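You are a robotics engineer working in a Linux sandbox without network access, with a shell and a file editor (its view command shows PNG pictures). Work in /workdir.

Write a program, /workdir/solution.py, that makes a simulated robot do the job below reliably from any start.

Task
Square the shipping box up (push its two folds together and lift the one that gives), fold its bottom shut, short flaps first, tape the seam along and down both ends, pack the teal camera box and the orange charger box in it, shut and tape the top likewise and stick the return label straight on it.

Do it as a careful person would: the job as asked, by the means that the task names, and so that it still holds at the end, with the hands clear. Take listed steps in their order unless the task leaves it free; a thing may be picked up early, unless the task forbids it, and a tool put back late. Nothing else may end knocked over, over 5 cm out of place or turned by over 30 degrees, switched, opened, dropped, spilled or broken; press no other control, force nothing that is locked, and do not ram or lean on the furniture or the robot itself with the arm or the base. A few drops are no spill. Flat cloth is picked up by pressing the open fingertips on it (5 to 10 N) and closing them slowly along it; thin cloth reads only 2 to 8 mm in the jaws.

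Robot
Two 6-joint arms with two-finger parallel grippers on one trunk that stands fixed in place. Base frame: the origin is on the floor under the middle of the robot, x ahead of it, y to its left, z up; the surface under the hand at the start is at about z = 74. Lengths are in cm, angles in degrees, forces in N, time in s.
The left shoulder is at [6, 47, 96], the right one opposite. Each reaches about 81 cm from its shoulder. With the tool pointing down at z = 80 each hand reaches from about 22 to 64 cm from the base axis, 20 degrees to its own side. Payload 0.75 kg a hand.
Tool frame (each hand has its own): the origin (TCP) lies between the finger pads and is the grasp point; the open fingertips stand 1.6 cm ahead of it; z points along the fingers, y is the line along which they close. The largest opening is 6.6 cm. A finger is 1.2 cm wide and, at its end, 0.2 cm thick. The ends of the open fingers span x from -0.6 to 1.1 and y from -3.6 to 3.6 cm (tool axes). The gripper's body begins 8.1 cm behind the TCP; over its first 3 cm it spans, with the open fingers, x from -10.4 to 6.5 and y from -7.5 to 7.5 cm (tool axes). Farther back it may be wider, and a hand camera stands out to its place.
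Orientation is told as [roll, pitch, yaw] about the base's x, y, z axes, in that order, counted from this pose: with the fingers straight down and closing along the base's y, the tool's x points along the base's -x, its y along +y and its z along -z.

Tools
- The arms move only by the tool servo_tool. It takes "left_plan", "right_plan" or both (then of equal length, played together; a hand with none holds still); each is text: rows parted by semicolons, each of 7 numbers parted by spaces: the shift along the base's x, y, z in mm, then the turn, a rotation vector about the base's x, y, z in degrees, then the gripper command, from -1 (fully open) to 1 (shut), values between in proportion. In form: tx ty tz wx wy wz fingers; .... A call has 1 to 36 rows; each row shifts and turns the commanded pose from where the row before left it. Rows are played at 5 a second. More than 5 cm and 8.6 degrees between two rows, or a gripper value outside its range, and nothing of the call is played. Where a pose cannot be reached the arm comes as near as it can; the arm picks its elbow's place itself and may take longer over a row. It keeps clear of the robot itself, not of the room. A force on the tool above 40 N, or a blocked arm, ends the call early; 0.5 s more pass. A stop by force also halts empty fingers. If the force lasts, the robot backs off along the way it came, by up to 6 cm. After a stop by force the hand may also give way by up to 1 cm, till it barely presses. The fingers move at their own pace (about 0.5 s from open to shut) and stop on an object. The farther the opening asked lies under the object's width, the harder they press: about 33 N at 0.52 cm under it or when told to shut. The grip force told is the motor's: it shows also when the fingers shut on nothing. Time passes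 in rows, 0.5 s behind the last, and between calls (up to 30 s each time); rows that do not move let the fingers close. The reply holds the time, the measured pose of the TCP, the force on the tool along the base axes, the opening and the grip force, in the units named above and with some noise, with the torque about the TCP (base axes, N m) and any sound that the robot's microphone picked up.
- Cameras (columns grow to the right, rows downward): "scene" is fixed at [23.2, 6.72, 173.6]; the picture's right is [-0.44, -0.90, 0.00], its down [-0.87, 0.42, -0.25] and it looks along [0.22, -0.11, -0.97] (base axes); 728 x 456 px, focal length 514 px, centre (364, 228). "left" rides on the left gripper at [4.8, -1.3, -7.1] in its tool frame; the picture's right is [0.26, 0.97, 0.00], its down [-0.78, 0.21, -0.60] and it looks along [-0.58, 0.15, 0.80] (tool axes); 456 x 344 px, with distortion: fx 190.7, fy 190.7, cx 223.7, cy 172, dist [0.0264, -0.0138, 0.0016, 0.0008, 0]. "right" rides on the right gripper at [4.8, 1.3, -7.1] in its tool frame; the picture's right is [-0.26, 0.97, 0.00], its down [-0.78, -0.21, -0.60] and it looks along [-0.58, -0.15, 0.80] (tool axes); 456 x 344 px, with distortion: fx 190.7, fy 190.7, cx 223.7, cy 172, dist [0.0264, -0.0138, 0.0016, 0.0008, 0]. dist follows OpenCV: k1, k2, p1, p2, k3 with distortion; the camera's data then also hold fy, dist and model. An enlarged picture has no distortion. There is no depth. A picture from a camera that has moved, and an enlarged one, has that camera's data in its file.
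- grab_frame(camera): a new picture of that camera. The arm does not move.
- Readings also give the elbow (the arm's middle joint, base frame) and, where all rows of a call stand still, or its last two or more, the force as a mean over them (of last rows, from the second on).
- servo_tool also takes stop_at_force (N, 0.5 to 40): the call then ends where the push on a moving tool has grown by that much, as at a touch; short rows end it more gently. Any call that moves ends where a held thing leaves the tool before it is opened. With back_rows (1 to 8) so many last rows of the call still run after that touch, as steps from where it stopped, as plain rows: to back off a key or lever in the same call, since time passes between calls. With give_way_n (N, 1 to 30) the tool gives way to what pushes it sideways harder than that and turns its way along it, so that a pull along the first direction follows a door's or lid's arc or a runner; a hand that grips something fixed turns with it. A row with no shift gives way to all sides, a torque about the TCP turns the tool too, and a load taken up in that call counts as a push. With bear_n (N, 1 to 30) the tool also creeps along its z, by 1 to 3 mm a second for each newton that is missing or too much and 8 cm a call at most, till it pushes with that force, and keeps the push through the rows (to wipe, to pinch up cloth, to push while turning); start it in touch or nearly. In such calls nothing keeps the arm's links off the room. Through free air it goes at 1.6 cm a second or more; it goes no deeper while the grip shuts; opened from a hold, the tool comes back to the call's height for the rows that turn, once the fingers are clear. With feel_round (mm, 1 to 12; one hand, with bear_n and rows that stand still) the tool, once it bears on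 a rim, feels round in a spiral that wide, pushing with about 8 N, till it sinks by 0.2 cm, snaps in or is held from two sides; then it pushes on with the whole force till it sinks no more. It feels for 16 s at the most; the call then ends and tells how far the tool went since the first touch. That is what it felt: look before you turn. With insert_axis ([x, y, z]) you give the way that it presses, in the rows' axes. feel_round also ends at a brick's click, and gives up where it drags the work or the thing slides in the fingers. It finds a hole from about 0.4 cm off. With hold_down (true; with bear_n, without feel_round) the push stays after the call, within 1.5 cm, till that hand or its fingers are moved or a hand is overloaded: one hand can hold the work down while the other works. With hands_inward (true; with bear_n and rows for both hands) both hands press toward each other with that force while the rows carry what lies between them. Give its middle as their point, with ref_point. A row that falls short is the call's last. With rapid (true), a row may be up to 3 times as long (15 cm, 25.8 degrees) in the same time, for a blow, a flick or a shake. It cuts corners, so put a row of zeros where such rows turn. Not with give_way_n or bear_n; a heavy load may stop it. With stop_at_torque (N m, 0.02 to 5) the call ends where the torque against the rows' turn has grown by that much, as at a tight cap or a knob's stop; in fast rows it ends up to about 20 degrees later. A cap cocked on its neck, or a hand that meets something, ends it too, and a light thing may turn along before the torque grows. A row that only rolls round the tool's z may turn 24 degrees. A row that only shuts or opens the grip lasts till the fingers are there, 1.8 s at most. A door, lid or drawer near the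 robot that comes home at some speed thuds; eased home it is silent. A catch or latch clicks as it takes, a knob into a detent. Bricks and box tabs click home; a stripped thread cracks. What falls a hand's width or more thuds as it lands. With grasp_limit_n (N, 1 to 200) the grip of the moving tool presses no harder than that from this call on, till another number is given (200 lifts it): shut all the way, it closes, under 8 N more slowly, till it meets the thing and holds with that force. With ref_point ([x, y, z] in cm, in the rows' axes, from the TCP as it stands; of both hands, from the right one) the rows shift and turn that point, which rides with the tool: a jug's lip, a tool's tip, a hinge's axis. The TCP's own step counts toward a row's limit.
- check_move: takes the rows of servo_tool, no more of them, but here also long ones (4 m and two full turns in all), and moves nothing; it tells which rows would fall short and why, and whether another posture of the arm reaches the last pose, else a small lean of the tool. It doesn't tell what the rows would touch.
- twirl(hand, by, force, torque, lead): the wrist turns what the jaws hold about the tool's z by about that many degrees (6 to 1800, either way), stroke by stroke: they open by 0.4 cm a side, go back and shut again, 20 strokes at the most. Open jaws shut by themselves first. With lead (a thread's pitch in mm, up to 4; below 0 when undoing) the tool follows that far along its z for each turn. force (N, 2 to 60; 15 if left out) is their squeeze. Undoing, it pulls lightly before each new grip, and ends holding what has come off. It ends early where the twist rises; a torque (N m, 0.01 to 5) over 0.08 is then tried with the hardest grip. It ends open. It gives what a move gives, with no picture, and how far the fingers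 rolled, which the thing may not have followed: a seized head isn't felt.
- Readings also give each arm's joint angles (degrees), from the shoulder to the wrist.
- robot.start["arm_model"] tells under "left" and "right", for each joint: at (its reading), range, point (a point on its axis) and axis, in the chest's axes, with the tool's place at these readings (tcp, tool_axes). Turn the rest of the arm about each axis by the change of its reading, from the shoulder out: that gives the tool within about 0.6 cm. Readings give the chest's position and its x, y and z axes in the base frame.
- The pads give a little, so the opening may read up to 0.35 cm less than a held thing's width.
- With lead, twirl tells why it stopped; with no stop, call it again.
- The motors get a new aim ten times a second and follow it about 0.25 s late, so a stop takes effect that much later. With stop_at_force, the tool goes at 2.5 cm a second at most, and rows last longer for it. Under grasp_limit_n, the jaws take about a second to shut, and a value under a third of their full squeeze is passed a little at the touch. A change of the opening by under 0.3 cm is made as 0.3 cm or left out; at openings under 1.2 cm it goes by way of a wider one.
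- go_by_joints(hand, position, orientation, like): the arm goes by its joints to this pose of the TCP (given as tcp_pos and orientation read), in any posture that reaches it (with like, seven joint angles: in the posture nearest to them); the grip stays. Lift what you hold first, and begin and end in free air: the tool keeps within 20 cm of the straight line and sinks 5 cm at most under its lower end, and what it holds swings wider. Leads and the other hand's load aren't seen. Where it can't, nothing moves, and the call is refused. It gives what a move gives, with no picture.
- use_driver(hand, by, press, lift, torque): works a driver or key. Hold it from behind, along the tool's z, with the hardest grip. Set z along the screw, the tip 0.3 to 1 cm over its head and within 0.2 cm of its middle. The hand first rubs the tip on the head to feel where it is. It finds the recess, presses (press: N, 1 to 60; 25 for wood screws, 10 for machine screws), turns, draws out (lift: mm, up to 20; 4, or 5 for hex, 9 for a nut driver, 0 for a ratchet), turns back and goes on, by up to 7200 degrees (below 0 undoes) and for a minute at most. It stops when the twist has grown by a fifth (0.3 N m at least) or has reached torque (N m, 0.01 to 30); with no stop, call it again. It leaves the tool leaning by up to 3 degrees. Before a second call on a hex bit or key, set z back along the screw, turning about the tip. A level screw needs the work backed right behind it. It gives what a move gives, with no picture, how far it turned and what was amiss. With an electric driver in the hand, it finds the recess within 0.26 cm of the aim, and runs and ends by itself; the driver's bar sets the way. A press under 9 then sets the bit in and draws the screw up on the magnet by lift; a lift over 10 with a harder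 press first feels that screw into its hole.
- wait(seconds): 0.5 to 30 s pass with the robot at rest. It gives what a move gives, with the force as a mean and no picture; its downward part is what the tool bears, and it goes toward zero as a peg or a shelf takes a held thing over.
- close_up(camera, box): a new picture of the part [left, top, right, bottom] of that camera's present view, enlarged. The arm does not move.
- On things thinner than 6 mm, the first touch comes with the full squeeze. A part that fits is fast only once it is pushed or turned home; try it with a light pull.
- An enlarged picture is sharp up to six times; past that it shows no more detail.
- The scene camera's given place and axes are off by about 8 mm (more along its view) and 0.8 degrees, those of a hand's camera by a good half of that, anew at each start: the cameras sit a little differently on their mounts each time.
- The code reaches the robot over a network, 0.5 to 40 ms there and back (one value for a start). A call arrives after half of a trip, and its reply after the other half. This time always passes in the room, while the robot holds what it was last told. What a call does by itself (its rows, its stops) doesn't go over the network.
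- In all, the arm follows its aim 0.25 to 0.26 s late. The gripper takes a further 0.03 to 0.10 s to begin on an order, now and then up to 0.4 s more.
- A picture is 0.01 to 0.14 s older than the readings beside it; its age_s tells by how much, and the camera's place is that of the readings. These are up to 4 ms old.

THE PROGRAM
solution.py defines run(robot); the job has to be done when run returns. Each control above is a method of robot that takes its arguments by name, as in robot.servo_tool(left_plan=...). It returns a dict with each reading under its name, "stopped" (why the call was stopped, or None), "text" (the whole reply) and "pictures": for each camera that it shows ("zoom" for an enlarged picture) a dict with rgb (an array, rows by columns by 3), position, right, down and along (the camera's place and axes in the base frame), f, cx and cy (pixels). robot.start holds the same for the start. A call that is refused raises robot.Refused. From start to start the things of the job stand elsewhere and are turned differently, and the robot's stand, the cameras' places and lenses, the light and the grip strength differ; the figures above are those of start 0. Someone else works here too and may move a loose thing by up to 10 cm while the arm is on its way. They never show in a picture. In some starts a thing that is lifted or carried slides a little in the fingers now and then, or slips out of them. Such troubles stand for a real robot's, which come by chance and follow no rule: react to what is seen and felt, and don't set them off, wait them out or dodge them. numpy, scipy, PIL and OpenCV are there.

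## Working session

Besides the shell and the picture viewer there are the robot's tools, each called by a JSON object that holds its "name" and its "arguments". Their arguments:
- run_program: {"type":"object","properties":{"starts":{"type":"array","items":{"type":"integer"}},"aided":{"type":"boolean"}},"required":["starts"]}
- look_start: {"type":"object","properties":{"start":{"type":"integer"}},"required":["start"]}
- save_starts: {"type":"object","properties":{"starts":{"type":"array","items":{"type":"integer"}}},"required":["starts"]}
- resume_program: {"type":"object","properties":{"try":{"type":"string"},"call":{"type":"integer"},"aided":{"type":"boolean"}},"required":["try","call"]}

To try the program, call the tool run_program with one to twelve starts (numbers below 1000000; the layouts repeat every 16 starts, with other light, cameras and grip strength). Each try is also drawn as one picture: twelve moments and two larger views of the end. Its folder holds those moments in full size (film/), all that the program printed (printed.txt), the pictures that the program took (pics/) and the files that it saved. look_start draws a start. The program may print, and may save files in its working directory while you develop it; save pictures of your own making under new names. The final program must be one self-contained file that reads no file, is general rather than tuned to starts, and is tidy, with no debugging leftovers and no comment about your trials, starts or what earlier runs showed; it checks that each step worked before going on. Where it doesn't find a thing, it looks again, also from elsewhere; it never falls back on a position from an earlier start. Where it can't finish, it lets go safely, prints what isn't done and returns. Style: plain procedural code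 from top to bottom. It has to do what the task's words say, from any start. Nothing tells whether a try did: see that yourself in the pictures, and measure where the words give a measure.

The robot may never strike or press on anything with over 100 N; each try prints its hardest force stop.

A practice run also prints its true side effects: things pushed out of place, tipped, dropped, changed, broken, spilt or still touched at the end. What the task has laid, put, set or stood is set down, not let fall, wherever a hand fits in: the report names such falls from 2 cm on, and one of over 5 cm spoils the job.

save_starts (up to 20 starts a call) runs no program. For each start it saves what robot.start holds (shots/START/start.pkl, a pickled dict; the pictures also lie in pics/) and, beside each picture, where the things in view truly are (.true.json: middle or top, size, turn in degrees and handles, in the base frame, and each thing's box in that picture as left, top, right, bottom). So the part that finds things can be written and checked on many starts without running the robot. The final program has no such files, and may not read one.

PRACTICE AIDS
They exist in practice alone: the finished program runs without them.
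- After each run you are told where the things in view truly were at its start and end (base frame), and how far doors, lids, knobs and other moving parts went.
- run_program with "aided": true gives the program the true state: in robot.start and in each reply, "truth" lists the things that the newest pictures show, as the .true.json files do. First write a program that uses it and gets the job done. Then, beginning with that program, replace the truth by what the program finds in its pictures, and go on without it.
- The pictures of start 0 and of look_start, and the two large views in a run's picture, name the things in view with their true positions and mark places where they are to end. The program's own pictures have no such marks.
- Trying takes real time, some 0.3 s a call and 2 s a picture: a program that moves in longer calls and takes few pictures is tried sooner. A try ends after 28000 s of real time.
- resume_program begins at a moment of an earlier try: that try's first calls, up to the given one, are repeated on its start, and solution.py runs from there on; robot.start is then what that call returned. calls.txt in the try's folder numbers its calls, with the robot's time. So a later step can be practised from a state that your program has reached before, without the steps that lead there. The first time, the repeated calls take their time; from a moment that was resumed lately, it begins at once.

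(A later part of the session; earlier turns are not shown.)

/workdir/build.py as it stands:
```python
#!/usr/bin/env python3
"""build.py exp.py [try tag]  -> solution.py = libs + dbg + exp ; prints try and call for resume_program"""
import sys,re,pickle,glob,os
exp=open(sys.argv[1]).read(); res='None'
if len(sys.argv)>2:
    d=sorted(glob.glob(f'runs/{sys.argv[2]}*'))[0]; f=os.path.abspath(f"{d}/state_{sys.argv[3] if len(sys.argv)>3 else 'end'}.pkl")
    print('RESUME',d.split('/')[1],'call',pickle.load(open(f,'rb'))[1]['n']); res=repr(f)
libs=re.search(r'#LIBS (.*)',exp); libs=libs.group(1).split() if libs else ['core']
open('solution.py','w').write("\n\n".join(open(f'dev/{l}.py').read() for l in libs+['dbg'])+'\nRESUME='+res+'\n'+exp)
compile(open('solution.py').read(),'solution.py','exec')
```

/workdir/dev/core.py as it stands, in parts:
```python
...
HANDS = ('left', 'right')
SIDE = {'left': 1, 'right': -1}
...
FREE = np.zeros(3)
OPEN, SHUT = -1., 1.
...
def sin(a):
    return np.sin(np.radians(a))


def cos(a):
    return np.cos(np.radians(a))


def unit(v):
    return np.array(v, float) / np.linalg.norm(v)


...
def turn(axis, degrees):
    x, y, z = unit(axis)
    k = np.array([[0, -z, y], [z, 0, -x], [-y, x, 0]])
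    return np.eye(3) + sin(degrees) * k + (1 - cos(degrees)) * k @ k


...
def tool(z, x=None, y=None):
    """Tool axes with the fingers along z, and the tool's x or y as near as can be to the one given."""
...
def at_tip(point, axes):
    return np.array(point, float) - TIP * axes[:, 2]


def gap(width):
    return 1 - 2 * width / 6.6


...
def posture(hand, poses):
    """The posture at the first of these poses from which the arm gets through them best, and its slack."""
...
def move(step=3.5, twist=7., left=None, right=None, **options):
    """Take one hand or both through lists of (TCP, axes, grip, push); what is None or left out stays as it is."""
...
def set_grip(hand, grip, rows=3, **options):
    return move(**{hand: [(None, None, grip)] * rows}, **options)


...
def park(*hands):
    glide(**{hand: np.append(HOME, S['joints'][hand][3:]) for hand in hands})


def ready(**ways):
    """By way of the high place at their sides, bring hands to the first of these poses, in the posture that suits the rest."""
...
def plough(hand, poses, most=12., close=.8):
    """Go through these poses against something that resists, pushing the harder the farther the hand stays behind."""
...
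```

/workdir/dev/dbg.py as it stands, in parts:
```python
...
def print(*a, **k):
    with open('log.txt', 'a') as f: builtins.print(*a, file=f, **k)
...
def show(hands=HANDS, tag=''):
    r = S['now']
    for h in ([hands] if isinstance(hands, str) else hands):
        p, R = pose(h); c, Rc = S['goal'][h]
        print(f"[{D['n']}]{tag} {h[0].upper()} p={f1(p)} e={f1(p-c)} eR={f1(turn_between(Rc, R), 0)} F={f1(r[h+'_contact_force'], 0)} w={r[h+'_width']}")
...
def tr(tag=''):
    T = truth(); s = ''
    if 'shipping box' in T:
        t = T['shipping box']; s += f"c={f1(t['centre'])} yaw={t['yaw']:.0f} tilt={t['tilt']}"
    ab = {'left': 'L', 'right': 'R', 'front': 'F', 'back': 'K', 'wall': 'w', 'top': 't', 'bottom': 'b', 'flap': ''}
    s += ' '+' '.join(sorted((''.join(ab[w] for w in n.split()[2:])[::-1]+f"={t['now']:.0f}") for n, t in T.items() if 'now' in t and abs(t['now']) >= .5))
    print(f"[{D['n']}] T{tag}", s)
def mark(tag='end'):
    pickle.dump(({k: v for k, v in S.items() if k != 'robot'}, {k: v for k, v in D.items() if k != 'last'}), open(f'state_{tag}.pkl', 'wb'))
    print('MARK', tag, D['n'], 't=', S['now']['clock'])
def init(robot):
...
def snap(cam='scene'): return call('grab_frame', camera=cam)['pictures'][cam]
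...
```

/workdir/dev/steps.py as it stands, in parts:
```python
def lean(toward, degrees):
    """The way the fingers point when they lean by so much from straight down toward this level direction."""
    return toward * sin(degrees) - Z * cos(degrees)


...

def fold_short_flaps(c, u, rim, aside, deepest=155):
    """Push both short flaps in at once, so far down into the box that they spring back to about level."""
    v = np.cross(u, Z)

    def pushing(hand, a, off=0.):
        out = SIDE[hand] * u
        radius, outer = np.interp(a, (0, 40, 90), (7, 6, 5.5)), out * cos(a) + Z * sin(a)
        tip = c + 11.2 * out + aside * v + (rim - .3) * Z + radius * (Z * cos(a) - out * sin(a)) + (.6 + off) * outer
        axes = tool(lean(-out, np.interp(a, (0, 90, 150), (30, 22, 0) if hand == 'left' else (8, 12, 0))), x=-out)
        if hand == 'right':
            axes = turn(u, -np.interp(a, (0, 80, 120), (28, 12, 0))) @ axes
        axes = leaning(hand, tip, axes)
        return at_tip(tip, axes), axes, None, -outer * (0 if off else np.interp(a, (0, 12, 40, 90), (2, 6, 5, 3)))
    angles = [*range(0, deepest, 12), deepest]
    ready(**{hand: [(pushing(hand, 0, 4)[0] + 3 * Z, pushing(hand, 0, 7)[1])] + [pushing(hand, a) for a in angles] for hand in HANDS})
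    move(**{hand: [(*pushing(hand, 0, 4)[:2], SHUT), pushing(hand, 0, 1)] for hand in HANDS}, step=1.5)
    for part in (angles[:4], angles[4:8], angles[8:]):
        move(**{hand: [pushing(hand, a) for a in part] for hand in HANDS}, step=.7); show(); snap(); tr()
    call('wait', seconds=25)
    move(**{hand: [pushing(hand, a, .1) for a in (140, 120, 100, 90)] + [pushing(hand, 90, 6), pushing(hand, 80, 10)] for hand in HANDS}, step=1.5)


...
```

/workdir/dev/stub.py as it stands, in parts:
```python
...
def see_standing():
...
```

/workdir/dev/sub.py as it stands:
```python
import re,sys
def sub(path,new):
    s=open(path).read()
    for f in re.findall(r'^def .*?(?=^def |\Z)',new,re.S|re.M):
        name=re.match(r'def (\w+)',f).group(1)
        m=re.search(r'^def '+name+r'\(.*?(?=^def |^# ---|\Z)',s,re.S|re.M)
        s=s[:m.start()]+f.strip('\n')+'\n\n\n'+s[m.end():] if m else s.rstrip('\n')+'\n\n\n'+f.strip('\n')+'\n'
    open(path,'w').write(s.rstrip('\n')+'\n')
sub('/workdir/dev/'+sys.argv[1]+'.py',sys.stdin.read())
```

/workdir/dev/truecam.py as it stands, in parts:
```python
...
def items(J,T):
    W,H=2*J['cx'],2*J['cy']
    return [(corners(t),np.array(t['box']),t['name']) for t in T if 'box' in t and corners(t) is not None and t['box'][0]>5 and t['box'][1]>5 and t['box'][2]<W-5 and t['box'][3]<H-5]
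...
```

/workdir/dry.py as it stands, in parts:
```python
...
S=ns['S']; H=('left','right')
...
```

```bash
cd /workdir && ./l 052 140; ./crop 052 280,100,620,370 .8 5 1
```

```text
== 052_start3
[121] T c=39.2 -14.6 87.1 yaw=-19 tilt=90 bF=1 bK=-88 bR=0 wK=92 wL=88 wR=88
[42.  -6.9 74. ] [-0.95  0.33 -0.  ]
[130] L p=34.4 -1.8 98.7 e=-0.1 -0.1 0.1 eR=-0 -0 -0 F=-8 13 -1 w=0.0
[130] R p=50.7 -8.4 98.0 e=0.2 -0.6 -0.5 eR=-1 1 -0 F=-1 -5 2 w=0.0
[131] T c=38.9 -14.4 87.1 yaw=-18 tilt=90 bF=1 bK=-88 bL=36 bR=38 tF=1 tK=0 wK=92 wL=88 wR=88
[132] L p=36.9 -2.5 94.7 e=0.1 -0.1 0.2 eR=-0 -0 -0 F=-7 13 0 w=0.0
[132] R p=48.7 -7.1 94.7 e=0.2 -0.3 0.2 eR=-0 -0 -0 F=-11 -10 1 w=0.0
[133] T c=38.8 -14.2 87.1 yaw=-19 tilt=90 bF=1 bK=-88 bL=81 bR=76 tK=2 wK=92 wL=88 wR=88
[134] L p=35.0 -1.5 88.4 e=0.1 0.4 -0.3 eR=1 0 -0 F=6 -6 5 w=0.0
[134] R p=50.4 -6.9 88.8 e=-0.3 0.4 0.1 eR=0 -0 1 F=-12 -7 1 w=0.0
[135] T c=38.9 -14.0 87.1 yaw=-18 tilt=90 bF=1 bK=-88 bL=155 bR=148 tK=3 wK=93 wL=87 wR=87
MARK short 138 t= 236.8
[139] T c=38.8 -14.2 87.1 yaw=-18 tilt=90 bF=1 bK=-88 bL=103 bR=103 wK=92 wL=88 wR=88
[41.7 -6.5 74. ] [-0.95  0.31 -0.  ]
[148] L p=36.9 10.7 90.6 e=0.0 0.2 0.1 eR=-0 -0 -0 F=-5 6 3 w=0.0
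[148] R p=42.0 -15.4 96.0 e=-0.1 -0.1 -0.6 eR=-1 1 -0 F=9 5 10 w=0.24
[149] T c=38.8 -14.1 87.1 yaw=-18 tilt=90 bF=1 bK=-88 bL=100 bR=100 tK=1 wK=92 wL=88 wR=88
[169] L p=37.0 -1.0 94.3 e=0.1 -0.1 0.7 eR=-1 -0 0 F=-3 2 22 w=0.0
[169] R p=42.1 -15.5 96.0 e=0.0 -0.3 -0.6 eR=-1 1 0 F=1 -1 5 w=0.24
[170] T c=38.9 -14.4 87.1 yaw=-17 tilt=90 bF=1 bK=90 bL=96 bR=92 tF=2 tK=1 wK=92 wL=88 wR=88
MARK far 170 t= 283.3
[173] L p=37.0 -1.1 94.3 e=0.2 -0.1 0.7 eR=-1 -0 0 F=-3 1 23 w=0.0
[173] R p=41.2 -18.1 100.2 e=0.0 -0.0 0.2 eR=0 -1 0 F=-7 -5 1 w=0.0
[174] T c=38.9 -14.4 87.1 yaw=-17 tilt=90 bF=1 bK=90 bL=96 bR=93 tF=2 tK=1 wK=92 wL=88 wR=88
[184] L p=37.8 -0.3 93.5 e=0.9 0.7 -0.0 eR=-0 -0 1 F=1 2 19 w=0.0
[184] R p=43.1 -11.2 93.0 e=-0.3 -0.2 -0.6 eR=-1 1 0 F=-1 -2 13 w=0.0
[185] T c=42.5 -9.4 87.1 yaw=-8 tilt=91 bF=2 bK=91 bL=97 bR=103 tF=-3 tK=18 tL=2 wK=91 wL=89 wR=89
MARK near 185 t= 300.2
[186] L p=35.5 -4.7 92.8 e=-0.0 0.3 -0.7 eR=1 -0 -0 F=4 -3 13 w=0.0
[186] R p=43.1 -11.5 91.9 e=-0.3 -0.5 -1.7 eR=-2 1 -0 F=1 -1 2 w=0.0
[187] T c=42.3 -9.4 87.2 yaw=-4 tilt=90 bF=1 bK=90 bL=108 bR=92 tK=9 tL=1 wK=92 wL=88 wR=88
[189] L p=35.6 -4.6 92.7 e=0.1 0.4 -0.8 eR=1 -0 0 F=3 -2 14 w=0.0
[189] R p=42.1 -25.5 123.3 e=-0.2 0.1 0.4 eR=0 -0 0 F=2 1 -5 w=0.0
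[190] T c=42.4 -9.2 87.2 yaw=-4 tilt=90 bF=1 bK=90 bL=109 bR=92 tF=-0 tK=9 tL=1 wK=92 wL=88 wR=88
(array([43.25, -1.1 , 74.  ]), array([-1.  ,  0.07, -0.  ]), array([ 0.07,  1.  , -0.  ]))
MARK shut 190 t= 308.1
```

View /workdir/pics/m.png

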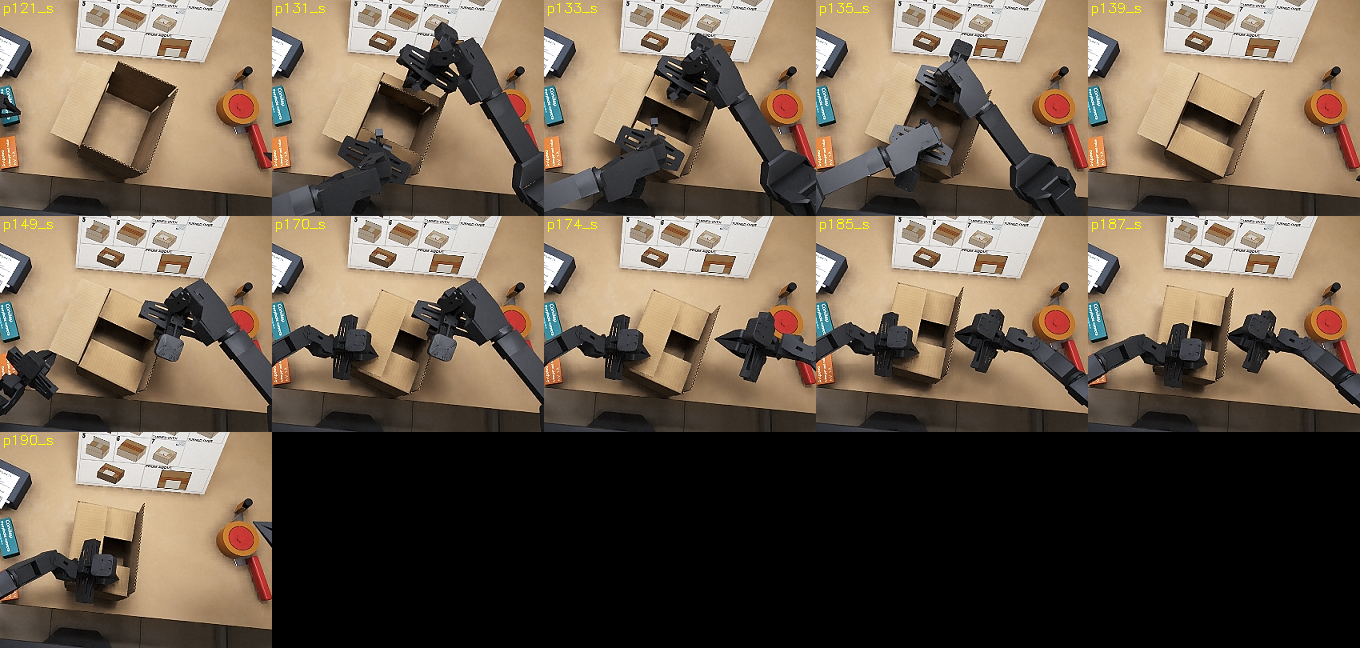

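```bash
cd /workdir && python3 dev/sub.py steps <<'E'
def fold_long_flaps(c, u, rim, left_angle, right_angle):
    """Fold the left long flap with the left hand and the right one with the right; the left ends holding both down."""
    v = np.cross(u, Z)

    def pushing(hand, a, off=0.):
        out = SIDE[hand] * v
        if hand == 'left':
            axes = tool(lean(turn(Z, np.interp(a, (-60, 30), (70, 15))) @ -v, np.interp(a, (-40, 50), (64, 55))), x=-Z)
            along = np.interp(a, (-60, 0), (8.5, 5.5))
        else:
            axes, along = tool(lean(v, np.interp(a, (-40, 20), (70, 52))), x=-Z), 1.5
        radius = np.interp(a, (-60, 0, 40, 90), (6, 6.8, 6.4, 5.7))
        tip = c + along * u + 8.2 * out + rim * Z + radius * (Z * cos(a) - out * sin(a)) + (.5 + off) * (out * cos(a) + Z * sin(a))
        return at_tip(tip, axes), axes

    def pinching(axes, a, back=0.):
        m = turn(u, a)
        return c + u - 8.2 * v + rim * Z + (5.5 + back) * m[:, 2], m @ axes
    first = [pushing('left', a) for a in range(int(left_angle), 85, 10)] + [pushing('left', 90)]
    second = [pushing('right', a) for a in range(-10, 91, 10)]
    pinch = max((tool(-Z, x=side * u) for side in (1, -1)),
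                key=lambda axes: posture('right', [pinching(axes, 0), pinching(axes, -60), *second])[1])
    under = pushing('left', left_angle, 2)
    ready(right=[pinching(pinch, right_angle, 7), pinching(pinch, 0), pinching(pinch, -60), *second],
          left=[(under[0] - 10 * under[1][:, 2] + 3 * Z, under[1]), *first])
    move(right=[(None, None, OPEN), pinching(pinch, right_angle)], left=[(None, None, SHUT), (under[0] - 6 * under[1][:, 2] - 2 * Z,)], step=2)
    set_grip('right', SHUT, 4)
    move(right=[pinching(pinch, 0), (None, None, None, -8 * Z)], left=[under], step=2); show(); snap(); tr()
    plough('left', first[:-1])
    move(left=[(*first[-1], None, -18 * Z)], step=.9); show(); snap(); tr(); mark('far')
    for part in ((-10, -20), (-30, -45), (-60, -75)):
        move(right=[(*pinching(pinch, a), None, -4 * v - 5 * Z) for a in part], step=.6, twist=4); show(); tr()
    snap(); tr()
    move(right=[(*pinching(pinch, a), None, FREE) for a in (-50, -25, 0, 20, 10)], step=1, twist=5); snap(); tr()
    set_grip('right', gap(4))
    move(right=[pinching(pinch, 5, 7), (pushing('right', -10, 6)[0] + 3 * Z, second[0][1], SHUT), pushing('right', -10, 1.5)], step=2); show(); snap(); tr()
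    for p in second[:-1]:
        plough('right', [p], most=8); print('   ', S['push']['right'])
    move(right=[(*second[-1], None, -12 * Z)], step=.7); show(); snap(); tr(); mark('near')
    hold = first[-1][0] - 4.2 * v
    move(left=[(None, None, None, FREE), (first[-1][0] + .7 * Z,), (hold + .7 * Z,), (hold,), (None, None, None, -12 * Z)], step=.7); show(); snap(); tr()
    move(right=[(None, None, None, FREE), (second[-1][0] + 2 * Z,), (second[-1][0] + 10 * Z - 8 * v,)], step=2)
E
sed -i 's/deepest=155/deepest=140/' dev/steps.py
cat > dev/e28.py <<'E'
#LIBS core stub steps
def exp(robot):
    init(robot)
    c,u,v=see_standing(); print(c,u, turn(u,-30)[:,2]@v)
    fold_long_flaps(c,u,18.1,-88,0); park('right'); show(); print(see_standing()); mark('shut')
E
python3 build.py dev/e28.py 052 short && python3 dry.py 3 | grep -v -e tips -e unseen -e '^    '
```

```text
RESUME 052_start3 call 138
MARK far 169 t= 38.9
  !![174] right other arm 3.0
MARK near 190 t= 65.60000000000025
(array([41., -7., 74.]), array([-0.94,  0.34,  0.  ]), array([0.34, 0.94, 0.  ]))
MARK shut 194 t= 73.50000000000034

dry t= 74
```

```bash
cd /workdir && sed -i 's/(-50, -25, 0, 20, 10)/(-50, -25, 0, 12, 5)/' dev/steps.py && python3 build.py dev/e28.py 052 short
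```

```text
RESUME 052_start3 call 138
```

{"name": "resume_program", "arguments": {"try": "052_start3", "call": 138, "aided": true}}

```text
start 3: the program ran to its end; ended at 314 s after 59 calls; force stops 0; side effects: parcel back bottom is still touched; picture: runs/053_start3/film.png
truly, at the start (base frame, cm): shipping box middle [41.5, 0.0, 74.2], turned -70.0 degrees; teal camera box middle [47.2, 26.9, 76.1], turned -158.0 degrees; shipping box inside top [37.3, -1.5, 82.3], turned -70.0 degrees; orange charger box middle [33.0, 24.6, 75.7], turned 14.0 degrees; return label middle [61.4, 30.5, 81.5], turned -112.0 degrees; shipping box left bottom flap middle [32.3, -0.1, 74.8], turned to 0.0 degrees (shut 90.0, open 0.0); shipping box front bottom flap middle [32.9, -3.1, 74.2], turned to 0.0 degrees (shut 90.0, open 0.0); shipping box left wall middle [40.5, 2.8, 74.8], turned to 2.0 degrees (shut 90.0, open 0.0); shipping box back bottom flap middle [38.3, -18.2, 75.1], turned to 0.0 degrees (shut 90.0, open 0.0); shipping box back wall middle [46.9, -15.1, 75.1], turned to 178.0 degrees (shut 90.0, open 0.0); shipping box left top flap middle [48.7, 5.8, 74.8], turned to 0.0 degrees (shut 90.0, open 0.0); shipping box front top flap middle [50.1, 3.0, 74.2], turned to 0.0 degrees (shut 90.0, open 0.0); shipping box back top flap middle [55.5, -12.0, 75.1], turned to 0.0 degrees (shut 90.0, open 0.0); label feeder middle [63.8, 29.5, 77.7], turned -112.0 degrees
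truly, at the end (base frame, cm): shipping box middle [40.9, -14.4, 87.2], turned -24.0 degrees; teal camera box middle [47.1, 27.0, 76.1], turned -159.0 degrees; shipping box inside top [44.3, -6.9, 91.7], turned -24.0 degrees; orange charger box middle [33.0, 24.6, 75.7], turned 14.0 degrees; return label middle [61.4, 30.5, 81.5], turned -112.0 degrees; shipping box left bottom flap middle [37.9, -4.1, 91.3], turned to 96.9 degrees (shut 90.0, open 0.0); shipping box left wall middle [34.2, -2.4, 87.1], turned to 88.8 degrees (shut 90.0, open 0.0); shipping box back bottom flap middle [46.2, -3.3, 92.2], turned to 90.9 degrees (shut 90.0, open 0.0); shipping box front bottom flap middle [42.0, -11.9, 95.3], turned to 41.3 degrees (shut 90.0, open 0.0); shipping box back wall middle [47.9, 0.4, 87.2], turned to 91.2 degrees (shut 90.0, open 0.0); shipping box right bottom flap middle [51.0, -9.9, 91.0], turned to 103.2 degrees (shut 90.0, open 0.0); shipping box left top flap middle [34.3, -2.4, 78.4], turned to -0.0 degrees (shut 90.0, open 0.0); shipping box back top flap middle [48.1, 0.5, 78.1], turned to -1.1 degrees (shut 90.0, open 0.0); shipping box leaflet middle [77.7, -13.2, 87.3], turned -90.0 degrees
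truly, parts that move: shipping box left bottom flap turns from 90 (shut) to 0 (open) degrees: 0 at the start, 0 to 157.1 on the way, 96.9 at the end; shipping box front bottom flap turns from 90 (shut) to 0 (open) degrees: 0 at the start, -73.8 to 74.2 on the way, 41.3 at the end; shipping box left wall turns from 90 (shut) to 0 (open) degrees: 2 at the start, 2 to 88.8 on the way, 88.8 at the end; shipping box back bottom flap turns from 90 (shut) to 0 (open) degrees: 0 at the start, -88.4 to 90.9 on the way, 90.9 at the end; shipping box back wall turns from 90 (shut) to 0 (open) degrees: 178 at the start, 91.2 to 178 on the way, 91.2 at the end; shipping box left top flap turns from 90 (shut) to 0 (open) degrees: 0 at the start, 0 to 0 on the way, -0 at the end; shipping box front top flap turns from 90 (shut) to 0 (open) degrees: 0 at the start, -4.7 to 12.8 on the way, -2.9 at the end; shipping box back top flap turns from 90 (shut) to 0 (open) degrees: 0 at the start, -1.1 to 14.8 on the way, -1.1 at the end
```

```bash
cd /workdir && ./l 053 140; ./crop 053 280,100,620,370 .8 5 1
```

```text
== 053_start3
[139] T c=38.8 -14.2 87.1 yaw=-18 tilt=90 bF=1 bK=-88 bL=103 bR=103 wK=92 wL=88 wR=88
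[41.7 -6.5 74. ] [-0.95  0.31 -0.  ] -0.49999999999999994
[148] L p=37.0 10.7 90.6 e=0.1 0.1 0.1 eR=-0 -0 0 F=-6 6 3 w=0.0
[148] R p=38.2 -14.0 97.5 e=0.0 -0.0 -0.1 eR=-0 -0 -0 F=-2 -1 10 w=0.24
[149] T c=38.8 -14.1 87.1 yaw=-18 tilt=90 bF=1 bK=-88 bL=102 bR=102 tK=1 wK=92 wL=88 wR=88
[169] L p=37.5 -1.2 94.1 e=0.2 -0.0 0.6 eR=-1 -0 1 F=2 -1 25 w=0.0
[169] R p=38.4 -14.3 97.3 e=0.2 -0.3 -0.3 eR=-0 0 -2 F=1 -1 10 w=0.28
[170] T c=39.0 -14.5 87.0 yaw=-23 tilt=90 bF=1 bK=90 bL=96 bR=92 tF=11 tK=1 wK=92 wL=88 wR=88
MARK far 170 t= 278.1
[171] L p=37.5 -1.2 94.1 e=0.2 -0.1 0.6 eR=-1 -0 1 F=1 -0 25 w=0.0
[171] R p=37.8 -16.1 97.2 e=0.2 -0.3 -0.1 eR=-0 1 -2 F=7 8 7 w=0.3
[171] T c=38.8 -14.7 86.9 yaw=-23 tilt=89 bF=-15 bK=90 bL=96 bR=92 tF=13 wK=92 wL=88 wR=88
[172] L p=37.5 -1.2 94.1 e=0.2 -0.1 0.6 eR=-1 -0 1 F=0 -1 25 w=0.0
[172] R p=37.2 -18.1 96.1 e=0.1 -0.4 0.1 eR=0 1 -2 F=6 3 6 w=0.28
[172] T c=38.8 -14.7 87.0 yaw=-23 tilt=89 bF=-42 bK=90 bL=96 bR=92 tF=13 wK=92 wL=88 wR=88
[173] L p=37.4 -1.2 94.1 e=0.1 -0.1 0.6 eR=-1 -0 1 F=1 -0 25 w=0.0
[173] R p=36.8 -19.5 93.5 e=0.3 -0.4 0.0 eR=0 1 -1 F=2 0 9 w=0.24
[173] T c=38.9 -14.5 87.0 yaw=-23 tilt=89 bF=-74 bK=90 bL=96 bR=94 tF=11 tK=1 wK=92 wL=88 wR=88
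[174] T c=38.9 -14.5 87.0 yaw=-23 tilt=89 bF=-74 bK=90 bL=96 bR=94 tF=11 tK=1 wK=92 wL=88 wR=88
[176] T c=39.0 -14.2 87.1 yaw=-24 tilt=90 bF=4 bK=91 bL=96 bR=99 tF=9 tK=3 wK=92 wL=88 wR=88
[178] L p=37.4 -1.2 94.1 e=0.1 -0.1 0.6 eR=-1 -0 1 F=-0 0 24 w=0.0
[178] R p=36.2 -18.0 99.2 e=-0.1 0.1 0.1 eR=-0 -1 0 F=-5 -5 0 w=0.0
[179] T c=39.2 -13.8 87.1 yaw=-24 tilt=90 bF=-6 bK=91 bL=96 bR=100 tF=6 tK=6 wK=92 wL=88 wR=88
    [ 0.61 -0.18 -0.66]
    [ 0.47 -0.09 -0.9 ]
    [ 0.23  0.04 -1.47]
    [-0.17  0.5  -1.7 ]
    [-0.15  0.96 -1.54]
    [ 0.19  1.59 -1.72]
    [ 0.44  2.35 -2.07]
    [ 0.72  2.89 -2.41]
    [ 0.29  2.69 -4.55]
    [-0.73  1.34 -7.85]
[191] L p=37.4 -1.0 93.7 e=0.1 0.1 0.2 eR=-1 -0 1 F=-1 0 22 w=0.0
[191] R p=39.3 -9.4 94.7 e=0.2 0.2 1.2 eR=1 -1 -0 F=-2 -0 23 w=0.0
[192] T c=39.8 -11.8 87.1 yaw=-25 tilt=91 bF=74 bK=91 bL=96 bR=103 tK=15 wK=92 wL=88 wR=88
MARK near 192 t= 306.1
[193] L p=38.9 -2.7 93.9 e=2.9 2.4 0.4 eR=0 -1 2 F=-8 26 21 w=0.0
[193] R p=41.0 -11.0 94.7 e=1.9 -1.4 1.2 eR=1 -1 -3 F=-2 -12 26 w=0.0
[194] T c=41.6 -13.3 87.1 yaw=-24 tilt=90 bF=74 bK=91 bL=96 bR=103 tK=7 wK=92 wL=88 wR=88
[196] L p=38.1 -3.8 93.9 e=2.1 1.3 0.4 eR=-0 -1 2 F=0 6 18 w=0.0
[196] R p=43.5 -26.0 124.7 e=-0.1 -0.0 0.2 eR=0 -1 -0 F=2 1 -4 w=0.0
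[197] T c=40.9 -14.4 87.2 yaw=-24 tilt=90 bF=41 bK=91 bL=97 bR=103 tK=-1 wK=91 wL=89 wR=89
(array([44.4, -7. , 74. ]), array([-0.91,  0.41, -0.  ]), array([ 0.41,  0.91, -0.  ]))
MARK shut 197 t= 314.3
```

```bash
cd /workdir && python3 dev/sub.py steps <<'E'
def spread_long_flaps(c, u, rim, angles, widest, last):
    """Pinch both long flaps, which stand at these angles, and bend them outward so that their creases give."""
    v = np.cross(u, Z)

    def pinching(hand, axes, a, back=0.):
        m = turn(u, -SIDE[hand] * a)
        return c + SIDE[hand] * 8.2 * v + rim * Z + m @ (5.5 * Z - back * axes[:, 2]), m @ axes
    ways = {}
    for hand, first in zip(HANDS, angles):
        choices = [[pinching(hand, axes, first, 7)] + [pinching(hand, axes, a) for a in (first, (first + widest) / 2, widest, (last + widest) / 2, last)]
                   + [pinching(hand, axes, last, 6)] for axes in (tool(lean(-u, 12), x=side * u) for side in (1, -1))]
        ways[hand] = max(choices, key=lambda way: posture(hand, way)[1]); print(hand, [posture(hand, way)[1] for way in choices])
    ready(**ways)
    move(**{hand: [(None, None, OPEN), way[1]] for hand, way in ways.items()}, step=2)
    move(**{hand: [(None, None, SHUT)] * 4 for hand in HANDS}); show(); snap(); tr()
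    move(**{hand: way[2:4] for hand, way in ways.items()}, step=.6, twist=4); show(); snap(); tr()
    move(**{hand: way[4:6] for hand, way in ways.items()}, step=.8, twist=5); show(); snap(); tr()
    move(**{hand: [(None, None, gap(4.5))] * 3 + way[6:] for hand, way in ways.items()}, step=2)


def fold_long_flaps(c, u, rim, first):
    """Push both long flaps shut at once; the left hand ends holding both down."""
    v = np.cross(u, Z)

    def pushing(hand, a, off=0.):
        out = SIDE[hand] * v
        axes = tool(lean(unit(-out - .25 * u), np.interp(a, (-35, 40), (72, 55))), x=-Z)
        radius, outer = np.interp(a, (-40, 0, 40, 90), (6.2, 6.8, 6.4, 5.7)), out * cos(a) + Z * sin(a)
        along = np.interp(a, (40, 90), (2, 2 + 2.5 * SIDE[hand]))
        tip = c + along * u + 8.2 * out + rim * Z + radius * (Z * cos(a) - out * sin(a)) + (.4 + off) * outer
        return at_tip(tip, axes), axes, None, -outer * (0 if off else np.interp(a, (first, first + 20, 80, 90), (0, 3, 4, 8)))
    angles = [*range(first, 85, 10), 90]
    ready(**{hand: [(pushing(hand, first, 5)[0] + 4 * Z + 3 * SIDE[hand] * v, pushing(hand, first)[1])] + [pushing(hand, a) for a in angles] for hand in HANDS})
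    move(**{hand: [(*pushing(hand, first, 4)[:2], SHUT), pushing(hand, first, 1)] for hand in HANDS}, step=1.5)
    for part in (angles[:4], angles[4:7], angles[7:10], angles[10:]):
        move(**{hand: [pushing(hand, a) for a in part] for hand in HANDS}, step=.7); show(); snap(); tr()
    mark('near')
    left, right = (pushing(hand, 90)[0] for hand in HANDS)
    move(left=[(None, None, None, FREE), (left + .8 * Z,), (left + .8 * Z - 4.2 * v,), (left - 4.2 * v,), (None, None, None, -10 * Z)], step=.7); show(); snap(); tr()
    move(right=[(None, None, None, FREE), (right + 2 * Z,), (right + 10 * Z - 8 * v,)], step=2)
E
cat > dev/e28.py <<'E'
#LIBS core stub steps
def exp(robot):
    init(robot)
    c,u,v=see_standing(); print(c,u)
    spread_long_flaps(c,u,18.1,(-88,0),-90,-15); park(*HANDS); mark('spread')
    c,u,v=see_standing(); print(c,u)
    fold_long_flaps(c,u,18.1,-35); park('right'); show(); print(see_standing()); mark('shut')
E
python3 build.py dev/e28.py 052 short && python3 dry.py 3 | grep -v -e tips -e unseen -e '^    '
```

```text
RESUME 052_start3 call 138
left [np.float64(24.162899761732056), np.float64(2.875261788700982)]
right [np.float64(-4.262266441866473), np.float64(-89.59193047506767)]
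MARK spread 152 t= 31.69999999999994
MARK near 169 t= 59.00000000000023
(array([41., -7., 74.]), array([-0.94,  0.34,  0.  ]), array([0.34, 0.94, 0.  ]))
MARK shut 173 t= 66.90000000000032

dry t= 67
```

{"name": "resume_program", "arguments": {"try": "052_start3", "call": 138, "aided": true}}

```text
start 3: the program ran to its end; ended at 307 s after 38 calls; force stops 0; side effects: none; picture: runs/054_start3/film.png
truly, at the start (base frame, cm): shipping box middle [41.5, 0.0, 74.2], turned -70.0 degrees; teal camera box middle [47.2, 26.9, 76.1], turned -158.0 degrees; shipping box inside top [37.3, -1.5, 82.3], turned -70.0 degrees; orange charger box middle [33.0, 24.6, 75.7], turned 14.0 degrees; return label middle [61.4, 30.5, 81.5], turned -112.0 degrees; shipping box left bottom flap middle [32.3, -0.1, 74.8], turned to 0.0 degrees (shut 90.0, open 0.0); shipping box front bottom flap middle [32.9, -3.1, 74.2], turned to 0.0 degrees (shut 90.0, open 0.0); shipping box left wall middle [40.5, 2.8, 74.8], turned to 2.0 degrees (shut 90.0, open 0.0); shipping box back bottom flap middle [38.3, -18.2, 75.1], turned to 0.0 degrees (shut 90.0, open 0.0); shipping box back wall middle [46.9, -15.1, 75.1], turned to 178.0 degrees (shut 90.0, open 0.0); shipping box left top flap middle [48.7, 5.8, 74.8], turned to 0.0 degrees (shut 90.0, open 0.0); shipping box front top flap middle [50.1, 3.0, 74.2], turned to 0.0 degrees (shut 90.0, open 0.0); shipping box back top flap middle [55.5, -12.0, 75.1], turned to 0.0 degrees (shut 90.0, open 0.0); label feeder middle [63.8, 29.5, 77.7], turned -112.0 degrees
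truly, at the end (base frame, cm): shipping box middle [48.8, -13.4, 87.1], turned -10.0 degrees; teal camera box middle [47.1, 27.0, 76.1], turned -159.0 degrees; shipping box inside top [50.3, -5.3, 91.6], turned -10.0 degrees; orange charger box middle [33.0, 24.6, 75.7], turned 14.0 degrees; return label middle [61.4, 30.5, 81.5], turned -112.0 degrees; shipping box left wall middle [39.5, -3.3, 87.1], turned to 88.1 degrees (shut 90.0, open 0.0); shipping box left bottom flap middle [43.5, -4.2, 91.4], turned to 95.8 degrees (shut 90.0, open 0.0); shipping box left top flap middle [39.5, -3.3, 78.4], turned to 0.0 degrees (shut 90.0, open 0.0); shipping box back wall middle [52.2, 2.6, 87.1], turned to 91.9 degrees (shut 90.0, open 0.0); shipping box front bottom flap middle [48.3, -16.1, 95.2], turned to -43.2 degrees (shut 90.0, open 0.0); shipping box back bottom flap middle [52.8, 5.9, 94.6], turned to -53.8 degrees (shut 90.0, open 0.0); shipping box front top flap middle [48.8, -13.4, 78.0], turned to -0.0 degrees (shut 90.0, open 0.0); shipping box back top flap middle [52.2, 2.6, 78.0], turned to 1.2 degrees (shut 90.0, open 0.0); shipping box right bottom flap middle [57.5, -6.5, 91.7], turned to 91.8 degrees (shut 90.0, open 0.0); shipping box right wall middle [61.5, -7.4, 87.1], turned to 88.1 degrees (shut 90.0, open 0.0); shipping box leaflet middle [77.7, -13.2, 87.3], turned -90.0 degrees
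truly, parts that move: shipping box left bottom flap turns from 90 (shut) to 0 (open) degrees: 0 at the start, 0 to 102.6 on the way, 95.8 at the end; shipping box front bottom flap turns from 90 (shut) to 0 (open) degrees: 0 at the start, -87.4 to 0.9 on the way, -43.2 at the end; shipping box left wall turns from 90 (shut) to 0 (open) degrees: 2 at the start, 2 to 89.1 on the way, 88.1 at the end; shipping box back bottom flap turns from 90 (shut) to 0 (open) degrees: 0 at the start, -90.2 to 0 on the way, -53.8 at the end; shipping box back wall turns from 90 (shut) to 0 (open) degrees: 178 at the start, 90.9 to 178 on the way, 91.9 at the end; shipping box left top flap turns from 90 (shut) to 0 (open) degrees: 0 at the start, 0 to 0 on the way, 0 at the end; shipping box front top flap turns from 90 (shut) to 0 (open) degrees: 0 at the start, -1.1 to 0.3 on the way, -0 at the end; shipping box back top flap turns from 90 (shut) to 0 (open) degrees: 0 at the start, 0 to 1.6 on the way, 1.2 at the end
```

```bash
cd /workdir && ./l 054 140; ./crop 054 280,100,620,370 .8 5 1
```

```text
== 054_start3
[139] T c=38.8 -14.2 87.1 yaw=-18 tilt=90 bF=1 bK=-88 bL=103 bR=103 wK=92 wL=88 wR=88
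[41.7 -6.5 74. ] [-0.95  0.31 -0.  ]
left [np.float64(25.172599017993313), np.float64(2.433074753926803)]
right [np.float64(3.7723353868160245), np.float64(-87.61728318361247)]
[146] L p=45.8 6.4 92.5 e=-0.1 -0.1 0.2 eR=-0 -0 -0 F=-3 3 4 w=0.25
[146] R p=39.3 -14.4 97.6 e=0.1 -0.1 0.0 eR=-0 -0 -0 F=1 1 5 w=0.24
[147] T c=38.8 -14.2 87.1 yaw=-18 tilt=90 bF=1 bK=-89 bL=102 bR=102 tK=1 wK=92 wL=88 wR=88
[148] L p=46.0 6.5 92.4 e=0.1 -0.0 0.3 eR=-0 -0 -0 F=-5 4 4 w=0.24
[148] R p=37.9 -19.9 92.3 e=0.5 -0.4 0.2 eR=0 -0 -1 F=-2 -3 6 w=0.25
[149] T c=38.9 -14.0 87.1 yaw=-19 tilt=90 bF=-87 bK=-90 bL=99 bR=100 tF=-1 tK=1 wK=92 wL=88 wR=88
[150] L p=44.7 2.8 97.6 e=0.1 0.1 0.2 eR=-0 -1 -0 F=-12 12 -5 w=0.25
[150] R p=38.9 -15.9 97.6 e=0.2 -0.2 0.2 eR=1 0 -1 F=-6 -7 -2 w=0.24
[151] T c=38.8 -14.0 87.1 yaw=-19 tilt=89 bF=-16 bK=-16 bL=97 bR=96 tK=1 wK=92 wL=88 wR=88
MARK spread 153 t= 271.3
[154] T c=39.1 -12.0 87.1 yaw=-17 tilt=90 bF=-33 bK=-47 bL=95 bR=94 wK=92 wL=88 wR=88
[41.85 -4.3  74.  ] [-0.96  0.29 -0.  ]
[164] L p=42.1 6.0 99.1 e=-0.6 -0.5 -0.4 eR=-0 0 -1 F=1 0 -5 w=0.0
[164] R p=36.4 -13.5 99.9 e=-0.1 0.3 0.4 eR=0 -1 0 F=-6 -5 -1 w=0.0
[165] T c=44.1 -13.6 90.2 yaw=-19 tilt=89 bF=-33 bK=-47 bL=95 bR=92 tK=1 wK=92 wL=88 wR=88
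[166] L p=40.9 2.6 99.0 e=-0.8 -0.6 -0.0 eR=0 -0 -1 F=-9 6 0 w=0.0
[166] R p=37.4 -10.1 99.3 e=-0.2 0.3 0.2 eR=0 -0 -0 F=-6 -6 1 w=0.0
[167] T c=47.6 -14.5 87.1 yaw=-12 tilt=90 bF=-32 bK=-45 bL=95 bR=92 tK=1 wK=91 wL=89 wR=89
[168] L p=39.6 0.7 96.6 e=-0.6 -0.3 -0.3 eR=0 0 -1 F=2 -1 4 w=0.0
[168] R p=38.9 -8.2 96.9 e=-0.1 0.1 -0.0 eR=-0 -0 0 F=-6 -5 3 w=0.0
[169] T c=47.7 -14.5 87.1 yaw=-12 tilt=90 bF=-33 bK=-47 bL=95 bR=92 tK=1 wK=91 wL=89 wR=89
[170] L p=38.0 1.0 92.3 e=-0.3 0.3 -1.2 eR=1 0 -0 F=2 -1 4 w=0.0
[170] R p=40.7 -7.8 93.3 e=-0.3 0.1 -0.1 eR=-0 -0 1 F=-6 -3 7 w=0.0
[171] T c=48.9 -13.0 87.1 yaw=-12 tilt=90 bF=-59 bK=-53 bL=100 bR=92 tK=1 wK=91 wL=89 wR=89
MARK near 171 t= 298.9
[172] L p=36.6 -3.0 91.6 e=-0.5 0.3 -1.8 eR=2 0 -1 F=0 0 2 w=0.0
[172] R p=40.7 -7.8 93.3 e=-0.2 0.2 -0.1 eR=-0 -0 0 F=-5 -2 6 w=0.0
[173] T c=48.9 -13.0 87.1 yaw=-12 tilt=90 bF=-59 bK=-54 bL=101 bR=92 tK=1 wK=91 wL=89 wR=89
[175] L p=36.6 -2.9 91.5 e=-0.5 0.4 -1.9 eR=2 0 -1 F=-1 1 2 w=0.0
[175] R p=47.2 -29.5 127.7 e=-0.0 -0.3 0.2 eR=0 -0 -0 F=2 -0 -4 w=0.0
[176] T c=48.8 -13.4 87.1 yaw=-10 tilt=90 bF=-43 bK=-54 bL=96 bR=92 tK=1 wK=92 wL=88 wR=88
(array([50.5, -5.4, 74. ]), array([-0.98,  0.17, -0.  ]), array([ 0.17,  0.98, -0.  ]))
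MARK shut 176 t= 307.0
```

```bash
cd /workdir
python3 dev/sub.py steps <<'E'
def pinching(hand, c, u, rim, roll, a, back=0.):
    """The pose in which a hand has its long flap, standing at angle a, between the fingers."""
    m, axes = turn(u, -SIDE[hand] * a), tool(lean(-u, 12 if hand == 'left' else 28), x=roll * u)
    return c + 2 * u + SIDE[hand] * 8.2 * np.cross(u, Z) + rim * Z + m @ (5.5 * Z - back * axes[:, 2]), m @ axes


def pinch_long_flaps(c, u, rim, angles, then):
    """Pinch both long flaps, which stand at these angles, in postures that suit the angles to come; gives the rolls chosen."""
    rolls, ways = {}, {}
    for hand, first, later in zip(HANDS, angles, then):
        choices = {roll: [pinching(hand, c, u, rim, roll, first, 7)] + [pinching(hand, c, u, rim, roll, a) for a in np.linspace(first, later, 5)]
                   for roll in (1, -1)}
        rolls[hand] = max(choices, key=lambda roll: posture(hand, choices[roll])[1]); print(hand, [round(posture(hand, way)[1]) for way in choices.values()])
        ways[hand] = choices[rolls[hand]]
    ready(**ways)
    move(**{hand: [(None, None, OPEN), way[1]] for hand, way in ways.items()}, step=2)
    move(**{hand: [(None, None, SHUT)] * 4 for hand in HANDS}); show(); snap(); tr()
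    return rolls


def spread_long_flaps(c, u, rim):
    """Bend both long flaps outward, so that a hand fits in between them."""
    rolls = pinch_long_flaps(c, u, rim, (0, 0), (-60, -60))
    at = lambda hand, a, back=0.: pinching(hand, c, u, rim, rolls[hand], a, back)
    move(**{hand: [at(hand, a) for a in (-15, -30, -45, -60, -45, -33)] for hand in HANDS}, step=.6, twist=4); show(); snap(); tr()
    move(**{hand: [(None, None, gap(4.5))] * 3 + [at(hand, -33, 7)] for hand in HANDS}, step=2)


def fold_long_flaps(c, u, rim, angles):
    """Fold the long flaps one after the other while the other hand holds the box; the left hand ends holding both down."""
    v = np.cross(u, Z)

    def pushing(hand, a, off=0.):
        out = SIDE[hand] * v
        axes = tool(lean(unit(-out - .25 * u), np.interp(a, (-45, 40), (75, 55))), x=-Z)
        radius, outer = np.interp(a, (-40, 0, 40, 90), (6.2, 6.8, 6.4, 5.7)), out * cos(a) + Z * sin(a)
        along = np.interp(a, (30, 80), (2, 5.5 if hand == 'left' else 0))
        tip = c + along * u + 8.2 * out + rim * Z + radius * (Z * cos(a) - out * sin(a)) + (.4 + off) * outer
        return at_tip(tip, axes), axes, None, -outer * (0 if off else np.interp(a, (-40, 0, 80, 90), (1, 2, 4, 10)))
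    rolls = pinch_long_flaps(c, u, rim, angles, (-5, 38))
    for hand, first, most in (('right', angles[1], 38), ('left', angles[0], -5)):
        rest = .55 * most + .45 * first
        at = lambda a, back=0.: pinching(hand, c, u, rim, rolls[hand], a, back)
        move(**{hand: [at(a) for a in np.linspace(first, most, 7)]}, step=.6, twist=4); show(); snap(); tr()
        move(**{hand: [at(rest), *[(None, None, gap(4.5))] * 3, at(rest, 7)]}, step=1.5, twist=5); tr()
        way = [pushing(hand, a) for a in (*np.arange(rest, 85, 10), 90)]
        ready(**{hand: [(pushing(hand, rest, 5)[0] + 5 * Z + 3 * SIDE[hand] * v, way[0][1]), *way]})
        move(**{hand: [(*pushing(hand, rest, 4)[:2], SHUT), pushing(hand, rest, 1)]}, step=1.5); snap(); tr()
        for part in (way[:4], way[4:]):
            move(**{hand: part}, step=.5); show(); snap(); tr()
        mark(hand)
    left, right = (pushing(hand, 90)[0] for hand in HANDS)
    move(left=[(None, None, None, FREE), (left + .8 * Z,), (left + .8 * Z - 4.2 * v,), (left - 4.2 * v,), (None, None, None, -10 * Z)], step=.7); show(); snap(); tr()
    move(right=[(None, None, None, FREE), (right + 2 * Z,), (right + 10 * Z - 8 * v,)], step=2)
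E
cat > dev/e28.py <<'E'
#LIBS core stub steps
def exp(robot):
    init(robot)
    c,u,v=see_standing(); print(c,u)
    fold_long_flaps(c,u,18.1,(-88,0)); park('right'); show(); print(see_standing()); mark('shut')
E
python3 build.py dev/e28.py 052 short && python3 dry.py 3 | grep -v -e tips -e unseen -e '^    '
```

```text
RESUME 052_start3 call 138
left [28, -7]
right [10, 10]
  !![152] right fast (5, array([ 13., -21., 102., -71.,   1., 124.]))
MARK right 161 t= 47.2000000000001
MARK left 173 t= 76.00000000000045
(array([41., -7., 74.]), array([-0.94,  0.34,  0.  ]), array([0.34, 0.94, 0.  ]))
MARK shut 177 t= 84.50000000000055

dry t= 85
```

{"name": "resume_program", "arguments": {"try": "052_start3", "call": 138, "aided": true}}

```text
start 3: the program ran to its end; ended at 325 s after 41 calls; force stops 0; side effects: parcel back bottom is still touched; parcel front bottom is still touched; picture: runs/055_start3/film.png
truly, at the start (base frame, cm): shipping box middle [41.5, 0.0, 74.2], turned -70.0 degrees; teal camera box middle [47.2, 26.9, 76.1], turned -158.0 degrees; shipping box inside top [37.3, -1.5, 82.3], turned -70.0 degrees; orange charger box middle [33.0, 24.6, 75.7], turned 14.0 degrees; return label middle [61.4, 30.5, 81.5], turned -112.0 degrees; shipping box left bottom flap middle [32.3, -0.1, 74.8], turned to 0.0 degrees (shut 90.0, open 0.0); shipping box front bottom flap middle [32.9, -3.1, 74.2], turned to 0.0 degrees (shut 90.0, open 0.0); shipping box left wall middle [40.5, 2.8, 74.8], turned to 2.0 degrees (shut 90.0, open 0.0); shipping box back bottom flap middle [38.3, -18.2, 75.1], turned to 0.0 degrees (shut 90.0, open 0.0); shipping box back wall middle [46.9, -15.1, 75.1], turned to 178.0 degrees (shut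 90.0, open 0.0); shipping box left top flap middle [48.7, 5.8, 74.8], turned to 0.0 degrees (shut 90.0, open 0.0); shipping box front top flap middle [50.1, 3.0, 74.2], turned to 0.0 degrees (shut 90.0, open 0.0); shipping box back top flap middle [55.5, -12.0, 75.1], turned to 0.0 degrees (shut 90.0, open 0.0); label feeder middle [63.8, 29.5, 77.7], turned -112.0 degrees
truly, at the end (base frame, cm): shipping box middle [40.0, -15.1, 87.1], turned -17.0 degrees; teal camera box middle [47.1, 27.0, 76.1], turned -159.0 degrees; shipping box inside top [42.4, -7.3, 91.6], turned -17.0 degrees; orange charger box middle [33.0, 24.6, 75.7], turned 14.0 degrees; return label middle [61.4, 30.5, 81.5], turned -112.0 degrees; shipping box left bottom flap middle [35.5, -5.1, 91.0], turned to 101.4 degrees (shut 90.0, open 0.0); shipping box back bottom flap middle [43.5, -3.3, 92.3], turned to 88.2 degrees (shut 90.0, open 0.0); shipping box left wall middle [31.7, -3.9, 87.1], turned to 90.4 degrees (shut 90.0, open 0.0); shipping box front bottom flap middle [41.2, -11.2, 92.1], turned to 91.1 degrees (shut 90.0, open 0.0); shipping box back wall middle [44.7, 0.6, 87.1], turned to 89.6 degrees (shut 90.0, open 0.0); shipping box right bottom flap middle [49.2, -9.5, 90.8], turned to 104.5 degrees (shut 90.0, open 0.0); shipping box left top flap middle [31.7, -3.9, 78.4], turned to -0.0 degrees (shut 90.0, open 0.0); shipping box front top flap middle [40.1, -14.5, 78.0], turned to 7.9 degrees (shut 90.0, open 0.0); shipping box back top flap middle [44.7, 0.6, 78.0], turned to -0.3 degrees (shut 90.0, open 0.0); shipping box leaflet middle [77.7, -13.2, 87.3], turned -90.0 degrees
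truly, parts that move: shipping box left bottom flap turns from 90 (shut) to 0 (open) degrees: 0 at the start, 0 to 102.6 on the way, 101.4 at the end; shipping box front bottom flap turns from 90 (shut) to 0 (open) degrees: 0 at the start, 0 to 91.1 on the way, 91.1 at the end; shipping box left wall turns from 90 (shut) to 0 (open) degrees: 2 at the start, 2 to 90.4 on the way, 90.4 at the end; shipping box back bottom flap turns from 90 (shut) to 0 (open) degrees: 0 at the start, -88.8 to 90.6 on the way, 88.2 at the end; shipping box back wall turns from 90 (shut) to 0 (open) degrees: 178 at the start, 89.6 to 178 on the way, 89.6 at the end; shipping box left top flap turns from 90 (shut) to 0 (open) degrees: 0 at the start, 0 to 0 on the way, -0 at the end; shipping box front top flap turns from 90 (shut) to 0 (open) degrees: 0 at the start, 0 to 8.3 on the way, 7.9 at the end; shipping box back top flap turns from 90 (shut) to 0 (open) degrees: 0 at the start, -0.7 to 4.4 on the way, -0.3 at the end
```

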